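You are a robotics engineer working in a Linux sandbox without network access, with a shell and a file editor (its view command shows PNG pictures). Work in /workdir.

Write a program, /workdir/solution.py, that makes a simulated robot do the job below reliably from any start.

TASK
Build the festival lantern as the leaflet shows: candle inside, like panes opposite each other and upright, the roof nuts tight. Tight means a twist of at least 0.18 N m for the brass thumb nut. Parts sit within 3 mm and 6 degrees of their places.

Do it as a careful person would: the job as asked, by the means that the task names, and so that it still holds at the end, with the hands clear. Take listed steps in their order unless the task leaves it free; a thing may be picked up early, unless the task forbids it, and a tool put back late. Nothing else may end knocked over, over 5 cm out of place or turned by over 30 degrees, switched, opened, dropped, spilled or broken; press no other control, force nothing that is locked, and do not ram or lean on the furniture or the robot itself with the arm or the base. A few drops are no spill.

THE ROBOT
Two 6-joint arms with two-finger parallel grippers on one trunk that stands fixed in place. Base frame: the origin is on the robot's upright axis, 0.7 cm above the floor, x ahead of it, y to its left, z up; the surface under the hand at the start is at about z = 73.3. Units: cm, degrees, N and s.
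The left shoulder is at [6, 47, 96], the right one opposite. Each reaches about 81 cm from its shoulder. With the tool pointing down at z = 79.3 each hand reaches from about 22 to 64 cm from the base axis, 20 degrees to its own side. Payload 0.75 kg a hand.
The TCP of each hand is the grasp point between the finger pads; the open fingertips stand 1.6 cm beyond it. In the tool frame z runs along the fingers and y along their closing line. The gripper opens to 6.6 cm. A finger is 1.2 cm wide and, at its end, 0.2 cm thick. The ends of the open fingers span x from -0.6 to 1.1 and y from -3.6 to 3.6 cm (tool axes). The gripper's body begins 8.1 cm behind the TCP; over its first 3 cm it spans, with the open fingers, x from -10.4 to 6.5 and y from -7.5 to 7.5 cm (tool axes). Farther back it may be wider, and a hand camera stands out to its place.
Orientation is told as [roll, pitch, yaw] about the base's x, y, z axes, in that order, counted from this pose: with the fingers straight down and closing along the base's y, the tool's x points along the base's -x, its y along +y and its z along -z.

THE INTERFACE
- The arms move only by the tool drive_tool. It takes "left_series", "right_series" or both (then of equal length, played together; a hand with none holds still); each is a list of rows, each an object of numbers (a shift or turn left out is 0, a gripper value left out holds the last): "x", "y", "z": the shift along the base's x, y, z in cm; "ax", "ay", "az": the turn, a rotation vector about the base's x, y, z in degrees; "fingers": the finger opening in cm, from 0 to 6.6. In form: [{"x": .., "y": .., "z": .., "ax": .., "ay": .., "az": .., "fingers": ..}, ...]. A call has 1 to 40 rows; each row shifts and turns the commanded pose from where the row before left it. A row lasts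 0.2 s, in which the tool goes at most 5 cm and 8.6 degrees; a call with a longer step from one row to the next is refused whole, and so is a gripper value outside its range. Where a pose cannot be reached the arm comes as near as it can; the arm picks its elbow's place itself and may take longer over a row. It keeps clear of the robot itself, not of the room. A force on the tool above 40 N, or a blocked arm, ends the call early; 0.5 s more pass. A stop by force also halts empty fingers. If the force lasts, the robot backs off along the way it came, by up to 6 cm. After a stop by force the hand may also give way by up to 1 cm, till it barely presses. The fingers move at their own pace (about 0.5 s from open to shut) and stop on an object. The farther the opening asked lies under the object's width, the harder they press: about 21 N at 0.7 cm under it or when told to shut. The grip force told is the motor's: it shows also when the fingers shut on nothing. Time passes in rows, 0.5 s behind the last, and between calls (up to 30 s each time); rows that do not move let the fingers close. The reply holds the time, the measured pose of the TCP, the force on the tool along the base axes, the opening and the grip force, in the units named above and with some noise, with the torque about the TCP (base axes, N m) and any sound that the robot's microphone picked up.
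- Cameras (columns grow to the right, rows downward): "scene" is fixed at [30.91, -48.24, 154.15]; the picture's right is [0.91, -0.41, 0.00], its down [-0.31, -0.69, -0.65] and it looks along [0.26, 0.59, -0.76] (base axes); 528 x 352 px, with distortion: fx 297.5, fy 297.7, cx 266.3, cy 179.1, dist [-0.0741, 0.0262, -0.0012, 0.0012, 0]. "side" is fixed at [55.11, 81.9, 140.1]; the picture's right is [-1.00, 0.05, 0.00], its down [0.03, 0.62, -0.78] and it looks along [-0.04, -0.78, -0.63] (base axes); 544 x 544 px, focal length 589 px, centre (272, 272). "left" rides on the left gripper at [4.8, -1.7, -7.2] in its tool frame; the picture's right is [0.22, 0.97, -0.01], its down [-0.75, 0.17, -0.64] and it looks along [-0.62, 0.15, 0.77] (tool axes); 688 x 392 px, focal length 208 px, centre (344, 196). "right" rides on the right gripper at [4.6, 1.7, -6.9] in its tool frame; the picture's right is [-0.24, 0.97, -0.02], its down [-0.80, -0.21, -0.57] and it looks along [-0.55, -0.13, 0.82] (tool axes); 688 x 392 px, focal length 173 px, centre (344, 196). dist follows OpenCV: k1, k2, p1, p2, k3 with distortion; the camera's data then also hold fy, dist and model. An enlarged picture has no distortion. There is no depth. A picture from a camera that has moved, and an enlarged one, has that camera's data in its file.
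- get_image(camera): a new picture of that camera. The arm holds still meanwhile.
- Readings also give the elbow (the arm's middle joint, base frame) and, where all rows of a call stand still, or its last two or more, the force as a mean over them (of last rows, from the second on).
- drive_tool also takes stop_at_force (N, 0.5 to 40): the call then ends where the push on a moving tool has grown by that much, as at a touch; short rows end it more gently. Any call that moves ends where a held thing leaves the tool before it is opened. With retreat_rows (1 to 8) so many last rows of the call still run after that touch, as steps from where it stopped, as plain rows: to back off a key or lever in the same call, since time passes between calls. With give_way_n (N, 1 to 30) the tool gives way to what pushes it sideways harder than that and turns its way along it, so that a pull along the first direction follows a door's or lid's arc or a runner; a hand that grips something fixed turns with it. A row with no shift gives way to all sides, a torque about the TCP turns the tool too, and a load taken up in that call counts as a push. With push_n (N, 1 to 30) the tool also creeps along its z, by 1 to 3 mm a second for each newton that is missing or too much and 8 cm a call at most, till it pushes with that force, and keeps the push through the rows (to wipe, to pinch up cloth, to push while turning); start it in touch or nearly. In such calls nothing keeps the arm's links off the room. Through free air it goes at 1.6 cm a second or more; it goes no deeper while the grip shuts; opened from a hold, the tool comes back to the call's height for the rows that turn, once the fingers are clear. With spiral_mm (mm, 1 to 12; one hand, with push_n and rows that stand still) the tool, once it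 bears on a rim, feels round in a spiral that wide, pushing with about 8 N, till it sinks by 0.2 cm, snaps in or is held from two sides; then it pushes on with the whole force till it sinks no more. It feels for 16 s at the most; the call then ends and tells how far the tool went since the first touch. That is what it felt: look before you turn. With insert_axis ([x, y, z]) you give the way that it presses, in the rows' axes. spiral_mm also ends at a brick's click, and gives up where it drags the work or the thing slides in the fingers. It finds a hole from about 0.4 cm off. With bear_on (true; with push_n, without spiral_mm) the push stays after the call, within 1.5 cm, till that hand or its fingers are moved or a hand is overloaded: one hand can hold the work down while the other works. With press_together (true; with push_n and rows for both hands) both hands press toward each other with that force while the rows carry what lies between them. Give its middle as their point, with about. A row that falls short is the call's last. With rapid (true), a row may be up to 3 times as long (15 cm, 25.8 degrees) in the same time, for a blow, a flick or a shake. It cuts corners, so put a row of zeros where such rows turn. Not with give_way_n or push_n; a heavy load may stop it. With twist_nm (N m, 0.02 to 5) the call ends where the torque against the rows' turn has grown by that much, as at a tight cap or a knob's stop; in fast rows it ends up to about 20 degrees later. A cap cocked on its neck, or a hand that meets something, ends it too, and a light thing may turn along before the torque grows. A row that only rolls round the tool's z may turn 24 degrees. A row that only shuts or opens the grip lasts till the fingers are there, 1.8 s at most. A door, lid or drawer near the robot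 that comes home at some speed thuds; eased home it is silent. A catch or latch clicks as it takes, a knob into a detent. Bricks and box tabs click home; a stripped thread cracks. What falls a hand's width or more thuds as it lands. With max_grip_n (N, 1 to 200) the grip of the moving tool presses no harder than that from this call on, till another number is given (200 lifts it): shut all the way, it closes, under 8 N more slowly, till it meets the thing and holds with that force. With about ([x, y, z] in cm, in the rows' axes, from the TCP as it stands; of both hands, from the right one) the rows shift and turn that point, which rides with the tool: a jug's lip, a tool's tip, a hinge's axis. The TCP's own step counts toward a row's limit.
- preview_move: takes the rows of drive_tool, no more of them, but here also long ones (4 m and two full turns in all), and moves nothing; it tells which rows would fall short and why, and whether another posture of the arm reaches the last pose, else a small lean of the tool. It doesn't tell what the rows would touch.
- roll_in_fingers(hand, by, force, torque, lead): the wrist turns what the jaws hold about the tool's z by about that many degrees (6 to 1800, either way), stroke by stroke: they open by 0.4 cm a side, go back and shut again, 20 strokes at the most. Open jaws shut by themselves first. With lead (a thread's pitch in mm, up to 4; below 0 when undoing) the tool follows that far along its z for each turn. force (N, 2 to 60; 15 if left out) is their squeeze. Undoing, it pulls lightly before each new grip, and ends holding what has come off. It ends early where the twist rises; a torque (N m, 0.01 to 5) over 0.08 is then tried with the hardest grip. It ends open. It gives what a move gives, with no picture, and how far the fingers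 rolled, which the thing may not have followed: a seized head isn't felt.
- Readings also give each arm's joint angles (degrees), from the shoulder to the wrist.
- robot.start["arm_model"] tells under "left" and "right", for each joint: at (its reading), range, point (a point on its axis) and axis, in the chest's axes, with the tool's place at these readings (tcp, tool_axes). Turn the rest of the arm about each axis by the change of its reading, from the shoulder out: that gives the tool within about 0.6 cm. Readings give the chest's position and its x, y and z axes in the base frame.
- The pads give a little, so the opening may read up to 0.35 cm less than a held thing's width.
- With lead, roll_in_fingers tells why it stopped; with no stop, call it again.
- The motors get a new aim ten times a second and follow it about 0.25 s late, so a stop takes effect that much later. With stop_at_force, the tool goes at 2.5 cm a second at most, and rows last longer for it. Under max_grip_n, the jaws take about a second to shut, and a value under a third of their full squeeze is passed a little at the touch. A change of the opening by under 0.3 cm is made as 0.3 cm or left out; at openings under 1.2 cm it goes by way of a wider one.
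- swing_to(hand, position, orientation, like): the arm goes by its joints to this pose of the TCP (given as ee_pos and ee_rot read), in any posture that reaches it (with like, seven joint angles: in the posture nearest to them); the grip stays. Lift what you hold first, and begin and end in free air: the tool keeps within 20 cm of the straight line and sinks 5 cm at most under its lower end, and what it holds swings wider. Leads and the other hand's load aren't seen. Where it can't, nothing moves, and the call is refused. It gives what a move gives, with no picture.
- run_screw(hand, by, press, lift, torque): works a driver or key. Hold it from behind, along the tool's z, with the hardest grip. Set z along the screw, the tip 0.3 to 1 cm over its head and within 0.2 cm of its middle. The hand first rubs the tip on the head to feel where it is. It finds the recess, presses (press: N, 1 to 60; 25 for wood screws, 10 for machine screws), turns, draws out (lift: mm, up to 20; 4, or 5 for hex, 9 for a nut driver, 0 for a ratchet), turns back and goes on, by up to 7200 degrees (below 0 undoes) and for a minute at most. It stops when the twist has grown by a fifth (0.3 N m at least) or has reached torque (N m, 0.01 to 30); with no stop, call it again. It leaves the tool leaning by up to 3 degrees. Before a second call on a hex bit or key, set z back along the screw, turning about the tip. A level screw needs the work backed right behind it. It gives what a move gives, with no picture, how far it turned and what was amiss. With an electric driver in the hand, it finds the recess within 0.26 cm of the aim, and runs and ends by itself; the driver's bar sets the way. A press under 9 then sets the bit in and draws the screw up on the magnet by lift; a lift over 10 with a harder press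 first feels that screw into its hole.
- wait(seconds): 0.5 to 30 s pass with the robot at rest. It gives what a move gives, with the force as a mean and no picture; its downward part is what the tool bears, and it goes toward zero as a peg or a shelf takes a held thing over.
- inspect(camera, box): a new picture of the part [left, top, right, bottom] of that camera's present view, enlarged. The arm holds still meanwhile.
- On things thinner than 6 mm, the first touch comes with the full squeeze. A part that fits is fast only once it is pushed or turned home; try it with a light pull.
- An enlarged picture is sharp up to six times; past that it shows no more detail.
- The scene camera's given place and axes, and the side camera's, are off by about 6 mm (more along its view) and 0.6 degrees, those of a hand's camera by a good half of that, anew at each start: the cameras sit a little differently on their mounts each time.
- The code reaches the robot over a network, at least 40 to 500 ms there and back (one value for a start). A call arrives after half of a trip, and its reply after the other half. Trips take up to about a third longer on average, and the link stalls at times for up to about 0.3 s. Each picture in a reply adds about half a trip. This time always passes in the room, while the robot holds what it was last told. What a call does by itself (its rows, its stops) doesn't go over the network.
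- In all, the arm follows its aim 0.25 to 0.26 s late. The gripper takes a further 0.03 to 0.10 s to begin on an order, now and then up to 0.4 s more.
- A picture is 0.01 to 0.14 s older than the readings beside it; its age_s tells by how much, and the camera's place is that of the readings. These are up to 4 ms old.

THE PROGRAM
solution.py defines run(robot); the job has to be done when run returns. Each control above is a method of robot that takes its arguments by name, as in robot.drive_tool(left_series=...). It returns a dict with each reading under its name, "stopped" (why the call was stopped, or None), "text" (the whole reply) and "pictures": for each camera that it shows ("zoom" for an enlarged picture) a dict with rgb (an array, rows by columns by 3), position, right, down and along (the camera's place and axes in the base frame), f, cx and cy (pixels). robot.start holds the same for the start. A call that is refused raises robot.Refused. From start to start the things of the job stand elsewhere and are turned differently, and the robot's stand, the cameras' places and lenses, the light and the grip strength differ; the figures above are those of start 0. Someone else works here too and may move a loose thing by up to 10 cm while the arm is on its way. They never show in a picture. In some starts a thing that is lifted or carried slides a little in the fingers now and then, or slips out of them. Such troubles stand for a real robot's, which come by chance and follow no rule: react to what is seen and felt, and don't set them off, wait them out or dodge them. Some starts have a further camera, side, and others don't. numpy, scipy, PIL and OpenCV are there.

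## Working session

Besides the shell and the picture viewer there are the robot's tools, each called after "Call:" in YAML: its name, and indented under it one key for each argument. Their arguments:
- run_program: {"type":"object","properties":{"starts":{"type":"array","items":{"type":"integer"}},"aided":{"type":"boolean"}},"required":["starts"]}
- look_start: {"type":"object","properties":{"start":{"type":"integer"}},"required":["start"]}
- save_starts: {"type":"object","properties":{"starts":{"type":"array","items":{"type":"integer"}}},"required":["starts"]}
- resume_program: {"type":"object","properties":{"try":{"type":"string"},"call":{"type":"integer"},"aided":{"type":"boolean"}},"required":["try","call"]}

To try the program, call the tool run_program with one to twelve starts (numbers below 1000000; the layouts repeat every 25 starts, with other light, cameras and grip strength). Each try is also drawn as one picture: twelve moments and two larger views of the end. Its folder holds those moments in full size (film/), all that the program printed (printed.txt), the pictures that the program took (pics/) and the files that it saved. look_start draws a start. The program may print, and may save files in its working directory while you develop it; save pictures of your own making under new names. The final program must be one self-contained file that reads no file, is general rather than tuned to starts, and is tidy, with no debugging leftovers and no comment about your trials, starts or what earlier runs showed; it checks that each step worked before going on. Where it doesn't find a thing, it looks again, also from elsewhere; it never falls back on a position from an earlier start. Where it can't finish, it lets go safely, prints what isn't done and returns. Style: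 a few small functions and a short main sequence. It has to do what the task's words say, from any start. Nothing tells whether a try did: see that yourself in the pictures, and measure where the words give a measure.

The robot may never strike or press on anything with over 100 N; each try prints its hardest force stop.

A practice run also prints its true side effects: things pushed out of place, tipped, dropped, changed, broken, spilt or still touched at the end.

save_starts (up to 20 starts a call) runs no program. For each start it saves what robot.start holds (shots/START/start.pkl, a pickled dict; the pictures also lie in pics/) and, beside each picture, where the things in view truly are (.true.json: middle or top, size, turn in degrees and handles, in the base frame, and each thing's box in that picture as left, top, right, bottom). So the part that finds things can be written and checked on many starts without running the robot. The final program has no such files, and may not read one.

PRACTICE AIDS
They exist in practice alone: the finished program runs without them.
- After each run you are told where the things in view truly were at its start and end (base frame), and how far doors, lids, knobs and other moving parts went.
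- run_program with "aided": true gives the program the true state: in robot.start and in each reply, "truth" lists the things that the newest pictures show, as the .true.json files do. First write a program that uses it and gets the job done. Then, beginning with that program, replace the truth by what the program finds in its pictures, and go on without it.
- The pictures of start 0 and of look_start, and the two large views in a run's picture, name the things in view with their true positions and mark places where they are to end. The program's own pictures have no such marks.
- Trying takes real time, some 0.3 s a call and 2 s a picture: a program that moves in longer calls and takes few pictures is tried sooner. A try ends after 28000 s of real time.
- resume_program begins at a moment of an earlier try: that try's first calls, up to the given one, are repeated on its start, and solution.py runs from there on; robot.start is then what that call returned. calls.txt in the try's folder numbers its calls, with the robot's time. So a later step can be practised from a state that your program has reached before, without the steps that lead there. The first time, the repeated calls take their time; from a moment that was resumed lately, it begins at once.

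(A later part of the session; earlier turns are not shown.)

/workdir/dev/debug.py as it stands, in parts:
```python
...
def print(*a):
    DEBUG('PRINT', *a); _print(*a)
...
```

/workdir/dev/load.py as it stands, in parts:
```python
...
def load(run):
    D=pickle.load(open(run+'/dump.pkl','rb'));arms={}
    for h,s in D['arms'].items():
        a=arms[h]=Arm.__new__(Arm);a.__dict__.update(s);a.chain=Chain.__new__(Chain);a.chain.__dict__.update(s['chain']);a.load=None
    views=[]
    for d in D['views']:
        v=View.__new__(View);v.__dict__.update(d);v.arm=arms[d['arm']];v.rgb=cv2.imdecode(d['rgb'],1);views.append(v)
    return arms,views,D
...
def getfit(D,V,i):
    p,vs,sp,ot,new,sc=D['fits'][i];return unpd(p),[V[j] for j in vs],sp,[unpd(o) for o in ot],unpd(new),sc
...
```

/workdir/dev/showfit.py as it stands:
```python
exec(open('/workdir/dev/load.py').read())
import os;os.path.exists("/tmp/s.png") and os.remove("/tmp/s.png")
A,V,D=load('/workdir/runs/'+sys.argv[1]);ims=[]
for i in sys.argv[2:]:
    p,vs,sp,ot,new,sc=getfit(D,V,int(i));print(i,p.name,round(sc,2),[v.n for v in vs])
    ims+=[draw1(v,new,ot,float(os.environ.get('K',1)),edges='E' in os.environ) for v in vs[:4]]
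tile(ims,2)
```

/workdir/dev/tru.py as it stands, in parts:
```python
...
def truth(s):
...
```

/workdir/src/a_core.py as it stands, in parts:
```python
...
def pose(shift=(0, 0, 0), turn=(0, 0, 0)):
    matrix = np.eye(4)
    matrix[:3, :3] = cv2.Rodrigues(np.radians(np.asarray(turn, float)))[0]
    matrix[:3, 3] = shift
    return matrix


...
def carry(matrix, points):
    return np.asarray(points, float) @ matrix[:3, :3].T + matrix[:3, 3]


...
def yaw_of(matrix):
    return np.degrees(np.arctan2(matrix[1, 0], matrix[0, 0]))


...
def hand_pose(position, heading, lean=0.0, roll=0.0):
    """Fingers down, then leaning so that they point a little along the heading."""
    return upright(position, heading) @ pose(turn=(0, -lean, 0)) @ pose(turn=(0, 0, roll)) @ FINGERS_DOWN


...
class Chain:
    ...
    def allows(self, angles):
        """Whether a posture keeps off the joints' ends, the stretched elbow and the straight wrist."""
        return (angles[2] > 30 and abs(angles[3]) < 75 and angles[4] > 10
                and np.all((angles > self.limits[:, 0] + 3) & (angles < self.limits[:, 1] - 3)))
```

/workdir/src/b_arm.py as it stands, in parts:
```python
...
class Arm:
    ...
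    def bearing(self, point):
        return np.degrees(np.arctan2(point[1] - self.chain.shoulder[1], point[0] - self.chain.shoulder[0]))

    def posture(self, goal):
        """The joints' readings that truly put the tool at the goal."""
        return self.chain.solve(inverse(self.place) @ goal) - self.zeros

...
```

```bash
cd /workdir && ls runs/036_start0 && grep -v '^    \.' runs/036_start0/debug.txt | cut -c1-230; echo; grep -v '^    \.' runs/036_start17/debug.txt | cut -c1-300
```

```text
calls.txt
check.pkl
debug.txt
dump.pkl
film
film.png
pics
printed.txt
solution.py
calib 12757 7752 0.87 [1463  429  157   78   59   38] 
 [[-0.03 -0.26  0.24 -0.43  1.18 -8.86  0.06 -0.12 -0.54 -0.06  0.62 -0.    0.03  0.08 -0.14]
 [ 0.15  0.18  0.14 -0.77 -0.5  -0.06 -0.39 -0.12  0.48  0.12  0.07 -0.   -0.05 -0.06  0.13]]
find base [0.56 0.17 0.18 0.14]
find candle [0.56 0.22 0.21 0.17]
find post [0.45 0.56 0.44 0.4  0.16 0.17 0.19 0.2  0.2  0.16]
find yellow pane [0.42 0.44 0.5  0.49 0.16 0.13 0.25 0.06 0.22 0.07]
colour 0.78
colour 0.81
colour 0.33
colour 0.37
find roof [0.7  0.29 0.22 0.23]
find nut [0.61 0.57 0.57 0.6  0.27 0.22 0.2  0.29 0.27 0.17]
stock 0.99 [('base', [59.2, 9.5, 73.3]), ('board', [57.5, 36.1, 72.8]), ('candle', [56.7, -27.3, 73.3]), ('post', [47.4, 45.3, 74.2]), ('post', [54.1, 45.7, 74.2]), ('post', [59.2, 42.6, 74.1]), ('post', [64.4, 43.5, 74.2]), ('yel
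drag 11.85 left lean 15.00 [59.21  9.53] 81.21 [30.14  5.58] 61.41 0 2.06 0
  measure base 0.64 [-0.07 -0.02 -0.08 -0.15 -0.04  0.02] [59.21  9.46 73.19]
  measure base 0.62 [-0.01 -0.02 -0.02 -0.01 -0.02  0.07] [59.23  9.45 73.17]
  at grasp [ 0.08 -0.23  0.29 -0.3  -0.31 -0.18] 0.30
  grip base 0.78 0.79
  measure base 0.63 [ 1.12 -0.53 -0.05 -0.17 -0.1   3.75] [31.16  6.23 73.12]
  measure base 0.64 [-0.04  0.1   0.48  0.23 -0.   -0.03] [31.05  6.23 73.6 ]
== step 0 candle t 212.70 real 175
plan candle right [ 56.69 -27.3 ] cost 3.12 lean 0.00 [20.96 51.15 60.64  0.78 68.39  6.01] [64.37 62.84 32.72  1.   84.63 -0.66]
  measure candle 0.72 [-0.04  0.    0.01  0.    0.02  0.  ] [ 56.65 -27.3   73.36]
  measure candle 0.69 [ 0.01 -0.    0.01 -0.    0.    0.  ] [ 56.66 -27.3   73.37]
  at grasp [ 0.25  0.1   0.33  0.29 -0.73  0.04] 1.90
  grip candle 3.61 3.73
  measure base 0.66 [ 0.02 -0.01 -0.   -0.19 -0.14  0.05] [31.07  6.24 73.6 ]
  measure candle 0.48 [-0.05 -0.06  0.14 -0.85  0.02  0.  ] [31.12  6.12 78.  ]
  seen [ 0.06 -0.12  2.22 -0.24 -0.33  0.09]
   down 0.89 [-0.01  0.2   1.28] 0.10
   down 0.59 [-0.09  0.08  0.69] 0.00
   down 0.24 [-0.08 -0.04  0.31] -0.60
   down -0.06 [0.02 0.06 0.06] 1.70
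   down -0.36 [0.02 0.1  0.05] 10.40
  measure base 0.62 [-0.    0.02  0.   -0.16 -0.13  0.02] [31.05  6.25 73.6 ]
  seated candle 0.46 [ 0.03  0.07 -0.01 -0.02  0.05  0.1 ]
== step 1 post t 289.10 real 224
plan post left [47.42 45.27] cost 0.81 lean 0.00 [ -2.38  21.84 102.53   0.44  54.45   6.86] [-50.04  34.86  76.42   0.63  67.47 -16.57]
  measure post 0.81 [0.02 0.01 0.12 0.04 0.05 1.05] [47.4  45.28 74.28]
  measure post 0.84 [ 0.   -0.01  0.07  0.01  0.    0.13] [47.41 45.29 74.35]
  at grasp [-0.08 -0.02 -0.07 -0.01  0.1  -0.09] 1.40
  grip post 2.11 2.18
  measure base 0.63 [-0.02  0.03 -0.02  0.25 -0.01 -0.09] [31.02  6.24 73.58]
  measure post 0.66 [ 0.11  0.04  0.32  0.35 -0.28  0.12] [38.26  9.03 90.1 ]
  seen [-0.    0.13 14.36  0.17 -0.26  0.24]
   down 12.88 [-0.09 -0.11 12.95] -2.20
   down 12.58 [-0.04 -0.13 12.67] -0.60
   down 12.21 [-0.03 -0.12 12.23] -0.80
   down 11.75 [ 0.04 -0.17 11.86] -0.10
   down 11.17 [-0.1  -0.04 11.1 ] 0.10
   down 10.45 [ 0.02 -0.01 10.61] -0.50
   down 9.55 [ 0.01 -0.02  9.67] 0.20
   down 8.42 [ 0.06 -0.05  8.71] 0.10
   down 7.22 [ 0.06 -0.02  7.44] -0.50
   down 6.02 [ 0.13 -0.08  6.32] 0.80
   down 4.82 [ 0.08 -0.05  5.07] 0.30
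   down 3.62 [ 0.08 -0.02  3.73] -0.80
   down 2.42 [ 0.1  -0.07  2.69] 0.10
   down 1.22 [ 0.13 -0.07  1.46] -0.30
   down 0.49 [ 0.08 -0.05  0.82] -0.80
   down 0.19 [ 0.12 -0.06  0.53] 0.90
   down -0.11 [ 0.12 -0.05  0.16] 0.20
   down -0.41 [ 0.15 -0.11  0.04] 9.30
  measure base 0.59 [-0.   -0.   -0.01  0.27 -0.01  0.03] [31.02  6.24 73.57]
  seated post 0.73 [-0.01 -0.03 -0.    0.02  0.03 -0.33]
== step 2 post t 391.40 real 300
plan post left [59.25 42.62] cost 1.26 lean 0.00 [ -4.61  42.92  65.06   0.57  70.77 -16.39] [-56.45  18.83 103.75   0.28  56.5  -22.77]
  measure post 0.83 [-0.02  0.06  0.21 -0.12  0.02 -0.04] [59.21 42.67 74.36]
  measure post 0.84 [-0.01 -0.02  0.06 -0.02  0.   -0.03] [59.2  42.65 74.42]
  at grasp [-0.06  0.06  0.01  0.16  0.08  0.08] 1.30
  grip post 2.11 2.18
  measure base 0.67 [-0.02 -0.01  0.01  0.3  -0.02 -0.08] [31.02  6.22 73.58]
  measure post 0.60 [ 0.05  0.01  0.32 -0.13  0.45 -0.19] [28.42 13.42 90.15]
  seen [ 0.05 -0.03 14.37 -0.11  0.45 -0.05]
   down 12.88 [-0.05 -0.03 12.85] -0.30
   down 12.58 [ 0.04 -0.03 12.83] 0.00
   down 12.21 [ 0.02  0.01 12.24] 0.00
   down 11.75 [ 0.03  0.01 11.77] -0.30
   down 11.17 [ 0.04 -0.01 11.19] 0.00
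   down 10.45 [ 0.05 -0.03 10.54] -0.30
   down 9.55 [ 0.08 -0.02  9.53] -0.60
   down 8.42 [ 0.07 -0.04  8.47] 0.60
   down 7.22 [ 0.07 -0.03  7.26] 0.20
   down 6.02 [ 0.09 -0.02  6.04] 0.60
   down 4.82 [ 0.08 -0.02  4.89] 1.10
   down 3.62 [ 0.1  -0.02  3.71] -0.20
   down 2.42 [ 0.14 -0.03  2.48] 0.40
   down 1.22 [ 0.11 -0.02  1.26] 1.20
   down 0.49 [ 0.13 -0.07  0.59] 0.40
   down 0.19 [ 0.14 -0.02  0.25] 1.20
   down -0.11 [0.14 0.01 0.05] 4.80
  measure base 0.65 [ 0.04 -0.01 -0.02  0.27 -0.02 -0.01] [31.05  6.25 73.56]
  seated post 0.62 [ 0.02  0.01 -0.01  0.05 -0.02  0.02]
== step 3 post t 490.20 real 379
plan post left [64.39 43.46] cost 2.14 lean 0.00 [-3.6  57.27 37.5   0.38 83.97 35.23] [-67.77  29.82  85.39   0.24  63.83 -34.  ]
  measure post 0.84 [ 0.1  -0.09  0.18  0.08 -0.01  2.86] [64.52 43.51 74.41]
  measure post 0.85 [-0.    0.02  0.07  0.02 -0.01  0.25] [64.5  43.51 74.48]
  at grasp [-0.04  0.01  0.02 -0.02 -0.03  0.06] 0.80
  grip post 2.11 2.18
  measure base 0.61 [-0.05 -0.01  0.03  0.22 -0.   -0.  ] [31.03  6.2  73.59]
  measure post 0.66 [ 0.06 -0.03  0.33  0.4   0.12 -1.21] [23.91  3.62 90.2 ]
  seen [ 0.11  0.08 14.41 -0.05  0.39 -1.3 ]
   down 12.88 [-0.08  0.03 12.8 ] 0.00
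   down 12.58 [-0.06 -0.01 12.6 ] 0.00
   down 12.21 [-0.07 -0.02 12.25] 0.40
   down 11.75 [-0.04  0.06 11.71] 0.10
   down 11.17 [ 0.01  0.06 11.15] 0.00
   down 10.45 [ 0.05  0.06 10.45] 0.10
   down 9.55 [0.07 0.01 9.56] 0.70
   down 8.42 [0.09 0.02 8.49] 0.40
   down 7.22 [0.09 0.05 7.25] -0.50
   down 6.02 [0.1  0.03 6.06] 2.40
   down 4.82 [0.11 0.01 4.9 ] -0.30
   down 3.62 [0.13 0.01 3.77] 0.00
   down 2.42 [ 0.15 -0.01  2.64] -0.30
   down 1.22 [0.16 0.02 1.39] -0.40
   down 0.49 [ 0.18 -0.02  0.61] 2.20
   down 0.19 [ 0.21 -0.09  0.58] 1.80
   down -0.11 [ 0.13 -0.01  0.06] 1.10
   down -0.41 [0.13 0.01 0.02] 4.70
  measure base 0.57 [ 0.02  0.01 -0.01  0.17  0.03 -0.14] [31.03  6.22 73.57]
  seated post 0.63 [ 0.01  0.04 -0.    0.1   0.05  0.5 ]
== step 4 post t 592.60 real 459
plan post left [54.12 45.69] cost 7.84 lean 5.00 [-0.53 30.07 88.51 -2.98 56.14 45.29] [-61.27  43.81  60.34   3.4   70.81 -28.27]
  measure post 0.82 [-0.07  0.01  0.19  0.09 -0.04  0.22] [54.07 45.63 74.34]
  measure post 0.85 [ 0.02 -0.01  0.09  0.01 -0.01  0.07] [54.09 45.65 74.43]
  at grasp [-0.03  0.02 -0.08  0.02  0.05  0.07] 0.70
  grip post 2.11 2.18
  measure base 0.62 [ 0.06  0.1  -0.06  0.3   0.01 -0.04] [30.96  6.31 73.52]
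  measure post 0.67 [0.03 0.08 0.29 0.41 0.23 0.43] [33.59 -0.9  89.7 ]
  seen [-0.02  0.04 14.03  0.42  0.68  0.41]
    ! t652.8 l n5 [33.78 -1.05 99.21] lag[-0.19  1.23 -0.39  0.41  0.28 -0.07] gap 2.11 21N F[-1.1, 2.0, -1.4]   ['the left wrist leant on something, up to 6 N']
   down 12.88 [-0.09  0.03 12.98] -4.10
   down 12.58 [-0.05  0.01 12.66] -0.70
   down 12.21 [-0.03  0.03 12.5 ] -1.50
   down 11.75 [-0.05  0.08 11.87] -1.30
   down 11.17 [-0.05  0.04 11.31] -1.20
   down 10.45 [-0.07  0.08 10.43] -2.60
   down 9.55 [-0.17  0.12  9.52] -1.40
   down 8.42 [-0.12  0.04  8.85] -1.10
   down 7.22 [-0.04 -0.03  7.88] -3.80
PRINT ine 942, in watch
    arm.travel(post, ceiling, OPEN)
    ~~~~~~~~~~^^^^^^^^^^^^^^^^^^^^^
  File "solution.py", line 308, in travel
    self.follow(np.linspace(self.angles, descent[0], 30)[1:], fingers=fingers)
    ~~~~~~~~~~~^^^^^^^^^^^^^^^^^^^^^^^^^^^^^^^^^^^^^^^^^^^^^^^^^^^^^^^^^^^^^^^
  File "solution.py", line 286, in follow
    self.drive(aims[1:] + self.sag + self.friction * ways, fingers)
    ~~~~~~~~~~^^^^^^^^^^^^^^^^^^^^^^^^^^^^^^^^^^^^^^^^^^^^^^^^^^^^^
  File "solution.py", line 266, in drive
    self.note(self.robot.drive_tool(**{f"{self.side}_series": rows}))
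              ~~~~~~~~~~~~~~~~~~~~~^^^^^^^^^^^^^^^^^^^^^^^^^^^^^^^^^
           ~~~~~~~~~~~~^^
Refused: row 1 steps farther than a row can; nothing moved

real 522

calib 14881 8525 0.83 [1683  355  173   76   59   28] 
 [[-0.42 -0.13  0.09  4.14 -1.26 -1.5   0.06  0.2  -0.03  0.15  0.08 -0.   -0.2  -0.16 -0.11]
 [-0.3  -0.08 -0.15  3.6  -1.45 -0.31 -0.16 -0.23  0.05  0.29 -0.36 -0.    0.2   0.17  0.11]]
find base [0.64 0.16 0.18 0.17]
find candle [0.6  0.17 0.18 0.22]
find post [0.24 0.57 0.49 0.55 0.21 0.19 0.22 0.17 0.16 0.18]
find yellow pane [0.56 0.57 0.48 0.55 0.1  0.22 0.14 0.08 0.27 0.11]
colour 0.34
colour 0.38
colour 0.82
find roof [0.75 0.26 0.25 0.23]
find nut [0.58 0.58 0.59 0.59 0.31 0.26 0.25 0.21 0.26 0.25]
PRINT not all of the panes and posts are to be seen
real 137
```

View /workdir/runs/036_start0/film.png

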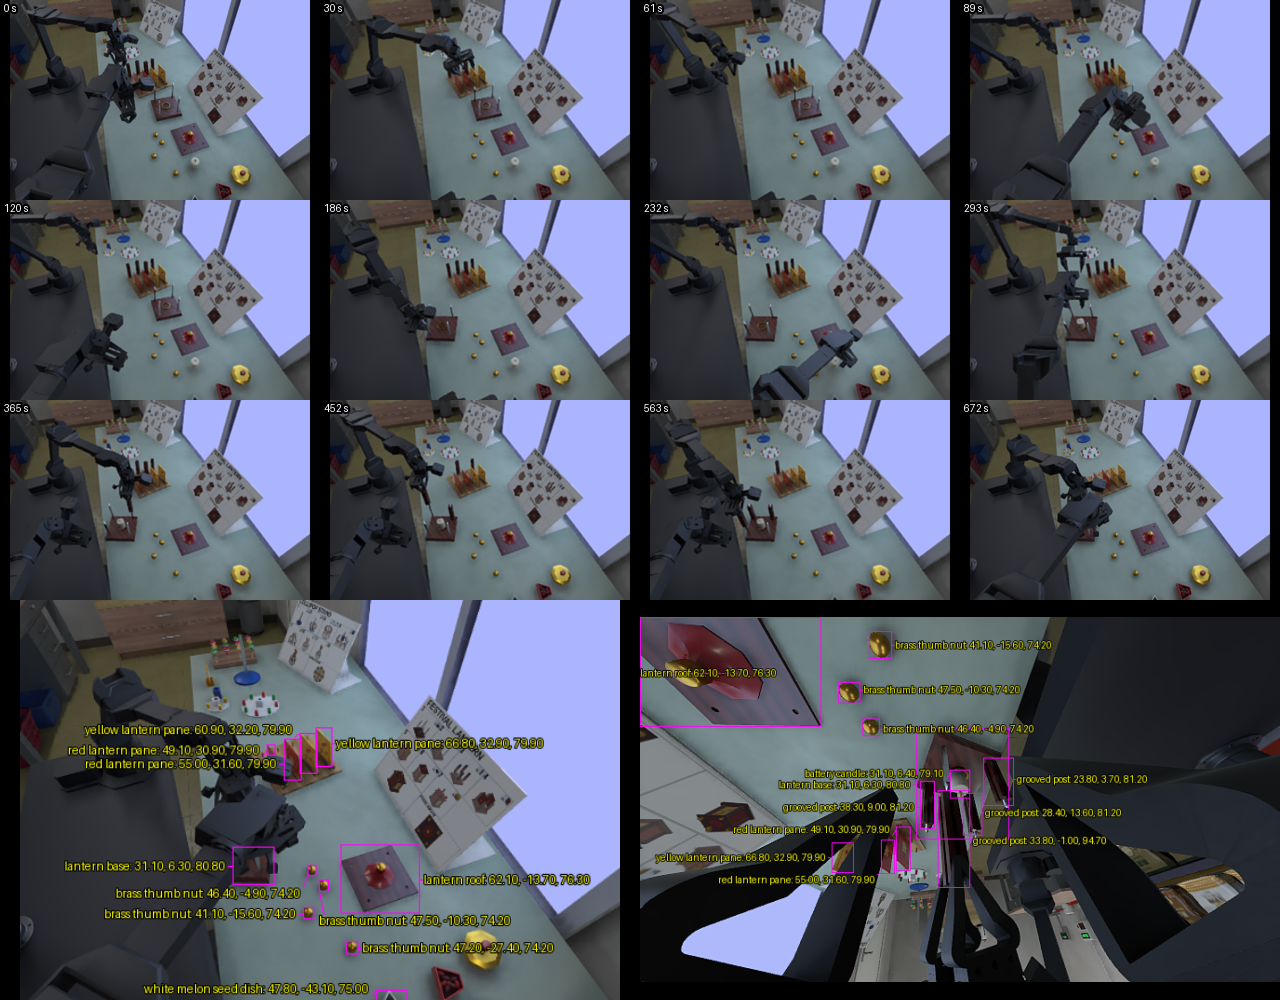

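```bash
cd /workdir && grep -n '^    !' runs/036_start*/debug.txt | cut -c1-260; tail -32 runs/036_start0/debug.txt | head -16 | cut -c1-200
```

```text
runs/036_start0/debug.txt:507:    ! t652.8 l n5 [33.78 -1.05 99.21] lag[-0.19  1.23 -0.39  0.41  0.28 -0.07] gap 2.11 21N F[-1.1, 2.0, -1.4]   ['the left wrist leant on something, up to 6 N']
runs/036_start14/debug.txt:620:    ! t822.1 r n17 [ 37.6  -15.71 102.1 ] lag[ 42.47 -17.22  22.99 -23.99 -18.73  83.37] gap 6.60 0N F[-3.3, -2.4, -1.5]  STOPPED stopped in row 8 (right hand): the arm was blocked (hand on the other arm); the commanded pose is n
runs/036_start3/debug.txt:577:    ! t725.3 r n18 [ 29.99 -13.3  101.99] lag[ 36.84 -14.34  17.48 -24.54 -15.34  85.93] gap 6.55 0N F[4.7, -2.8, 7.0]   ['the left wrist leant on something, up to 8 N']
runs/036_start3/debug.txt:585:    ! t727.4 l n5 [ 28.71  -2.31 100.11] lag[ 0.12  0.51  0.54 -0.2  -1.74 -0.94] gap 1.95 24N F[1.3, -1.6, -4.4]   ['the left wrist leant on something, up to 7 N']
runs/036_start3/debug.txt:586:    ! t729.1 l n5 [ 28.82  -2.48 100.21] lag[ 0.13 -0.43  1.17 -0.14 -1.63 -0.85] gap 1.95 24N F[1.3, -5.6, -5.3]   ['the left wrist leant on something, up to 6 N']
runs/036_start3/debug.txt:589:    ! t732.6 l n5 [ 28.83  -2.57 100.1 ] lag[ 0.17  2.82 -5.97 -0.16  3.55 -0.6 ] gap 1.95 24N F[0.1, 1.8, -5.5]   ['the left wrist leant on something, up to 5 N']
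    . t659.5 l n5 [33.85 -1.03 97.54] lag[-0.31  1.06 -0.01  0.53  0.02 -0.03] gap 2.11 21N F[2.9, -5.0, 1.5]   
   down 11.17 [-0.05  0.04 11.31] -1.20
    . t661.2 l n5 [33.81 -1.05 96.66] lag[-0.19  0.83  0.1   0.3  -0.1   0.16] gap 2.11 21N F[2.1, -4.6, 0.1]   
   down 10.45 [-0.07  0.08 10.43] -2.60
    . t663.0 l n5 [33.74 -1.05 95.75] lag[-0.09  0.27  0.34  0.28 -0.44  0.45] gap 2.11 21N F[5.0, -6.8, 1.3]   
   down 9.55 [-0.17  0.12  9.52] -1.40
    . t664.9 l n6 [33.73 -1.02 95.09] lag[-0.02  1.04 -0.24  0.27  0.01  0.47] gap 2.11 21N F[1.3, -5.7, 1.6]   
   down 8.42 [-0.12  0.04  8.85] -1.10
    . t667.0 l n7 [33.8  -1.   94.12] lag[-0.18  1.94 -0.6   0.49  0.39  0.39] gap 2.11 21N F[-1.7, 2.7, -1.1]   
   down 7.22 [-0.04 -0.03  7.88] -3.80
    . t670.0 l n13 [ 33.81  -1.03 100.58] lag[-0.22  2.69 -4.26  0.51  3.02  0.61] gap 2.11 21N F[-3.7, 7.3, -3.0]   
    . t671.6 l n4 [33.88 -1.14 99.99] lag[-0.27  2.13 -3.41  0.51  2.73  0.58] gap 2.11 21N F[2.3, -4.5, 1.6]   
PRINT ine 942, in watch
    arm.travel(post, ceiling, OPEN)
    ~~~~~~~~~~^^^^^^^^^^^^^^^^^^^^^
  File "solution.py", line 308, in travel
```

```bash
cd /workdir && cat dev/tplan.py; cat > /tmp/t.py <<'E'
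exec(open('/workdir/dev/load.py').read())
A,V,D=load('runs/036_start17')
print(A['left'].chain.limits, A['left'].chain.upper,A['left'].chain.fore,A['left'].chain.hand)
for spot in [(30,4),(31,7),(28,-6)]:
  middle=np.r_[spot,73.5+13]
  for h,arm in A.items():
    for lean in (22,30):
      print(spot,h,'lean',lean,end=': ')
      for turn in (50,40,30,20,10,0,-10,-20,-30,-40,-54,-70,-80):
        ok=[d for d in range(30,60) if arm.chain.allows(arm.posture(hand_pose(middle, arm.bearing(middle) + turn * arm.sign, lean) @ pose(-carry(arm.seat, (0, 0, d)))))]
        print(turn,(ok[0],ok[-1]) if ok else None,end=' ')
      print()
E
OMP_NUM_THREADS=1 python3 /tmp/t.py; cat dev/tru.py
```

```text
exec(open('/workdir/dev/load.py').read())
import time
class Fake:
    def __init__(s,st): s.start=st
    def swing_to(s,**k): return s.start
def fake_bench(s):
    b=Bench(Fake(pickle.load(open(f'/workdir/shots/{s}/start.pkl','rb'))));T=truth(s);k=T['base'][0]['size'][0]/15.6
    b.lantern=Part('base',BASE,tp(T['base'][0]),k);b.table=b.lantern.pose[2,3];b.clutter=np.zeros(MAP_CELLS)
    for n,m in(('candle','candle'),('post','post'),('red','red pane'),('yellow','yellow pane'),('roof','roof'),('nut','nut')):
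        for t in T.get(n,[]):
            if all(length(p.spot-t['centre'][:2])>1 for p in b.loose): b.loose.append(Part(m,KINDS[m].shape,tp(t),k))
    b.board=Part('board',BOARD,tp(T['pine parts board'][0]),k) if 'pine parts board' in T else board_under(b.loose)
    return b
if __name__=='__main__':
  for s in map(int,sys.argv[1:]):
    out=[];t0=time.time()
    def DEBUG(*a):
        if a[0]=='plan': out.append('%s%s:%d/%d'%(a[1][:2],a[2][0].upper(),a[7]+.5,a[5]))
        if a[0]=='drag': out.append('drag %.0f %s lean%.0f ->%s turn %.0f nuts%d room %.1f walls%d'%(a[1],a[2][0],a[4],a[7].round(1),wrapped(a[8]-a[6]),a[9],a[10],a[11]))
    try:
        b=fake_bench(s)
        def aside(p,ko):
            out.append('[aside');a,p,t,g,tu=choose(b,[(a,p,free_spot(b,a,p,ko)) for a in b.arms]);p.pose=t@tu;out.append(str(p.spot)+']')
        arm,g,way,bl=plan_drag(b)
        for n in bl: aside(n,[a[:2,3] for a in way])
        b.lantern.pose=way[-1]
        for name,place in leaflet():
            P=[p for p in b.loose if p.name==name]
            if not P: continue
            O=list(itertools.product(b.arms,P,[b.seat(raised(place,THREAD*(name=='nut')))]));e=KINDS[name].entry*P[0].scale
            try: r=choose(b,O,e)
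            except OutOfReach: aside(P[0],[b.lantern.spot]);r=choose(b,O,e)
            b.loose.remove(r[1]);b.lantern.shape=b.lantern.shape.joined(r[1].shape,place)
    except Failure as e: out.append('FAIL '+str(e))
    print(s,' '.join(out),'%.0fs'%(time.time()-t0))
[[-175.  175.]
 [-104.   70.]
 [   2.  178.]
 [-175.  175.]
 [-105.  126.]
 [-175.  175.]] 30.582900451069058 30.004123050007646 19.967846654058622
(30, 4) left lean 22: 50 (30, 58) 40 (30, 59) 30 (30, 59) 20 (30, 59) 10 (30, 59) 0 (30, 59) -10 (30, 56) -20 (30, 59) -30 (30, 59) -40 (30, 59) -54 (30, 59) -70 (30, 56) -80 (30, 48) 
(30, 4) left lean 30: 50 (30, 59) 40 (30, 59) 30 (30, 59) 20 (30, 59) 10 (30, 59) 0 (30, 59) -10 (30, 51) -20 (30, 59) -30 (30, 59) -40 (30, 59) -54 (30, 59) -70 (30, 56) -80 (30, 47) 
(30, 4) right lean 22: 50 (30, 47) 40 (30, 59) 30 (30, 59) 20 (30, 59) 10 (30, 59) 0 (30, 59) -10 (30, 59) -20 (30, 59) -30 (30, 59) -40 (30, 59) -54 (30, 59) -70 (30, 50) -80 (30, 36) 
(30, 4) right lean 30: 50 (30, 51) 40 (30, 59) 30 (30, 59) 20 (30, 59) 10 (30, 59) 0 (30, 59) -10 (30, 59) -20 (30, 59) -30 (30, 59) -40 (30, 59) -54 (30, 59) -70 (30, 52) -80 (30, 36) 
(31, 7) left lean 22: 50 (30, 59) 40 (30, 59) 30 (30, 59) 20 (30, 59) 10 (30, 59) 0 (30, 59) -10 (30, 54) -20 (30, 59) -30 (30, 59) -40 (30, 59) -54 (30, 59) -70 (30, 56) -80 (30, 49) 
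(31, 7) left lean 30: 50 (30, 59) 40 (30, 59) 30 (30, 59) 20 (30, 59) 10 (30, 59) 0 (30, 59) -10 (30, 49) -20 (30, 59) -30 (30, 59) -40 (30, 59) -54 (30, 59) -70 (30, 57) -80 (30, 48) 
(31, 7) right lean 22: 50 (30, 42) 40 (30, 56) 30 (30, 59) 20 (30, 59) 10 (30, 59) 0 (30, 59) -10 (30, 59) -20 (30, 59) -30 (30, 59) -40 (30, 59) -54 (30, 59) -70 (30, 45) -80 None 
(31, 7) right lean 30: 50 (30, 48) 40 (30, 59) 30 (30, 59) 20 (30, 59) 10 (30, 59) 0 (30, 59) -10 (30, 59) -20 (30, 59) -30 (30, 59) -40 (30, 59) -54 (30, 59) -70 (30, 48) -80 None 
(28, -6) left lean 22: 50 (30, 51) 40 (30, 59) 30 (30, 59) 20 (30, 59) 10 (30, 59) 0 (30, 59) -10 (30, 59) -20 (30, 59) -30 (30, 59) -40 (30, 59) -54 (30, 59) -70 (30, 50) -80 (30, 36) 
(28, -6) left lean 30: 50 (30, 56) 40 (30, 59) 30 (30, 59) 20 (30, 59) 10 (30, 59) 0 (30, 59) -10 (30, 59) -20 (30, 59) -30 (30, 59) -40 (30, 59) -54 (30, 59) -70 (30, 51) -80 (30, 36) 
(28, -6) right lean 22: 50 (30, 56) 40 (30, 59) 30 (30, 59) 20 (30, 59) 10 (30, 59) 0 (30, 59) -10 (30, 56) -20 (30, 57) -30 (30, 59) -40 (30, 59) -54 (30, 59) -70 (30, 55) -80 (30, 49) 
(28, -6) right lean 30: 50 (30, 58) 40 (30, 59) 30 (30, 59) 20 (30, 59) 10 (30, 59) 0 (30, 54) -10 (30, 50) -20 (30, 57) -30 (30, 59) -40 (30, 59) -54 (30, 59) -70 (30, 56) -80 (30, 49) 
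import json,glob,pickle,numpy as np
def truth(s):
    T={};seen=set()
    for f in glob.glob(f'/workdir/shots/{s%25}/pics/*.true.json')+glob.glob(f'/workdir/shots/{s%25+25}/pics/*.true.json'):
        for t in json.load(open(f))['things']:
            k=(t['name'],tuple(t['centre']))
            if k in seen: continue
            seen.add(k);n=t['name'];n={'lantern base':'base','grooved post':'post','red lantern pane':'red','yellow lantern pane':'yellow','battery candle':'candle','lantern roof':'roof','brass thumb nut':'nut'}.get(n,n)
            T.setdefault(n,[]).append(t)
    return T
```

```bash
cd /workdir && cat > /tmp/t.py <<'E'
exec(open('/workdir/dev/load.py').read())
A,V,D=load('runs/036_start17');T=truth(17)
print([ (t['centre'],t['yaw']) for t in T['post']], T['post'][0]['size'])
for i in range(8,18):
    p,vs,sp,ot,new,sc=getfit(D,V,i);print(i,p.name,p.pose[:3,3],round(yaw_of(p.pose)),new.pose[:3,3],round(yaw_of(new.pose)),round(sc,2),p.scale)
E
OMP_NUM_THREADS=1 python3 /tmp/t.py; grep -h '^find\|^colour' runs/036_start{3,14}/debug.txt; python3 dev/showfit.py 036_start17 8
```

```text
[([51.2, 33.8, 80.2], -10.0), ([55.4, 36.3, 80.2], -40.0), ([62.4, 33.6, 80.2], 97.0), ([70.2, 35.1, 80.2], -120.0)] [2.3, 2.3, 12.2]
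8 post [58.25 24.25 73.67] 0 [58.14 24.19 73.8 ] 1 0.24 1.0602359132379482
9 post [50.75 34.   73.67] 87 [50.77 33.87 73.86] 82 0.57 1.0602359132379482
10 post [55.   36.5  73.67] 51 [54.96 36.3  73.84] 49 0.49 1.0602359132379482
11 post [62.   33.75 73.67] 12 [61.96 33.75 73.83] 8 0.55 1.0602359132379482
12 post [48.   19.75 72.68] 0 [48.11 19.79 72.7 ] 0 0.21 1.0602359132379482
13 post [57.   20.   74.33] 0 [57.07 19.95 74.28] 2 0.19 1.0602359132379482
14 post [51.75 24.5  73.34] 0 [51.64 24.61 73.31] 0 0.22 1.0602359132379482
15 post [50.75 22.75 74.33] 0 [50.72 22.67 74.36] -1 0.17 1.0602359132379482
16 post [61.75 19.5  73.34] 0 [61.63 19.31 73.31] 1 0.16 1.0602359132379482
17 post [48.5  23.5  72.68] 0 [48.58 23.61 72.72] -2 0.18 1.0602359132379482
find base [0.57 0.21 0.23 0.12]
find candle [0.59 0.26 0.24 0.23]
find post [0.44 0.52 0.38 0.21 0.37 0.23 0.19 0.18 0.24 0.19]
find yellow pane [0.52 0.47 0.45 0.47 0.22 0.14 0.2  0.23 0.26 0.25]
colour 0.46
colour 0.90
colour 0.92
colour 0.45
find roof [0.69 0.29 0.2  0.2 ]
find nut [0.52 0.52 0.52 0.56 0.29 0.24 0.26 0.25 0.24 0.24]
find base [0.53 0.15 0.13 0.17]
find candle [0.54 0.17 0.12 0.21]
find post [0.54 0.42 0.41 0.12 0.14 0.13 0.2  0.14 0.38 0.15]
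find yellow pane [0.48 0.42 0.43 0.44 0.22 0.18 0.25 0.1  0.18 0.06]
colour 0.40
colour 0.77
colour 0.75
colour 0.39
find roof [0.7  0.27 0.23 0.21]
find nut [0.6  0.62 0.63 0.58 0.25 0.21 0.19 0.28 0.23 0.18]
8 post 0.24 [1, 5, 11, 9, 3, 6, 4, 10]
```

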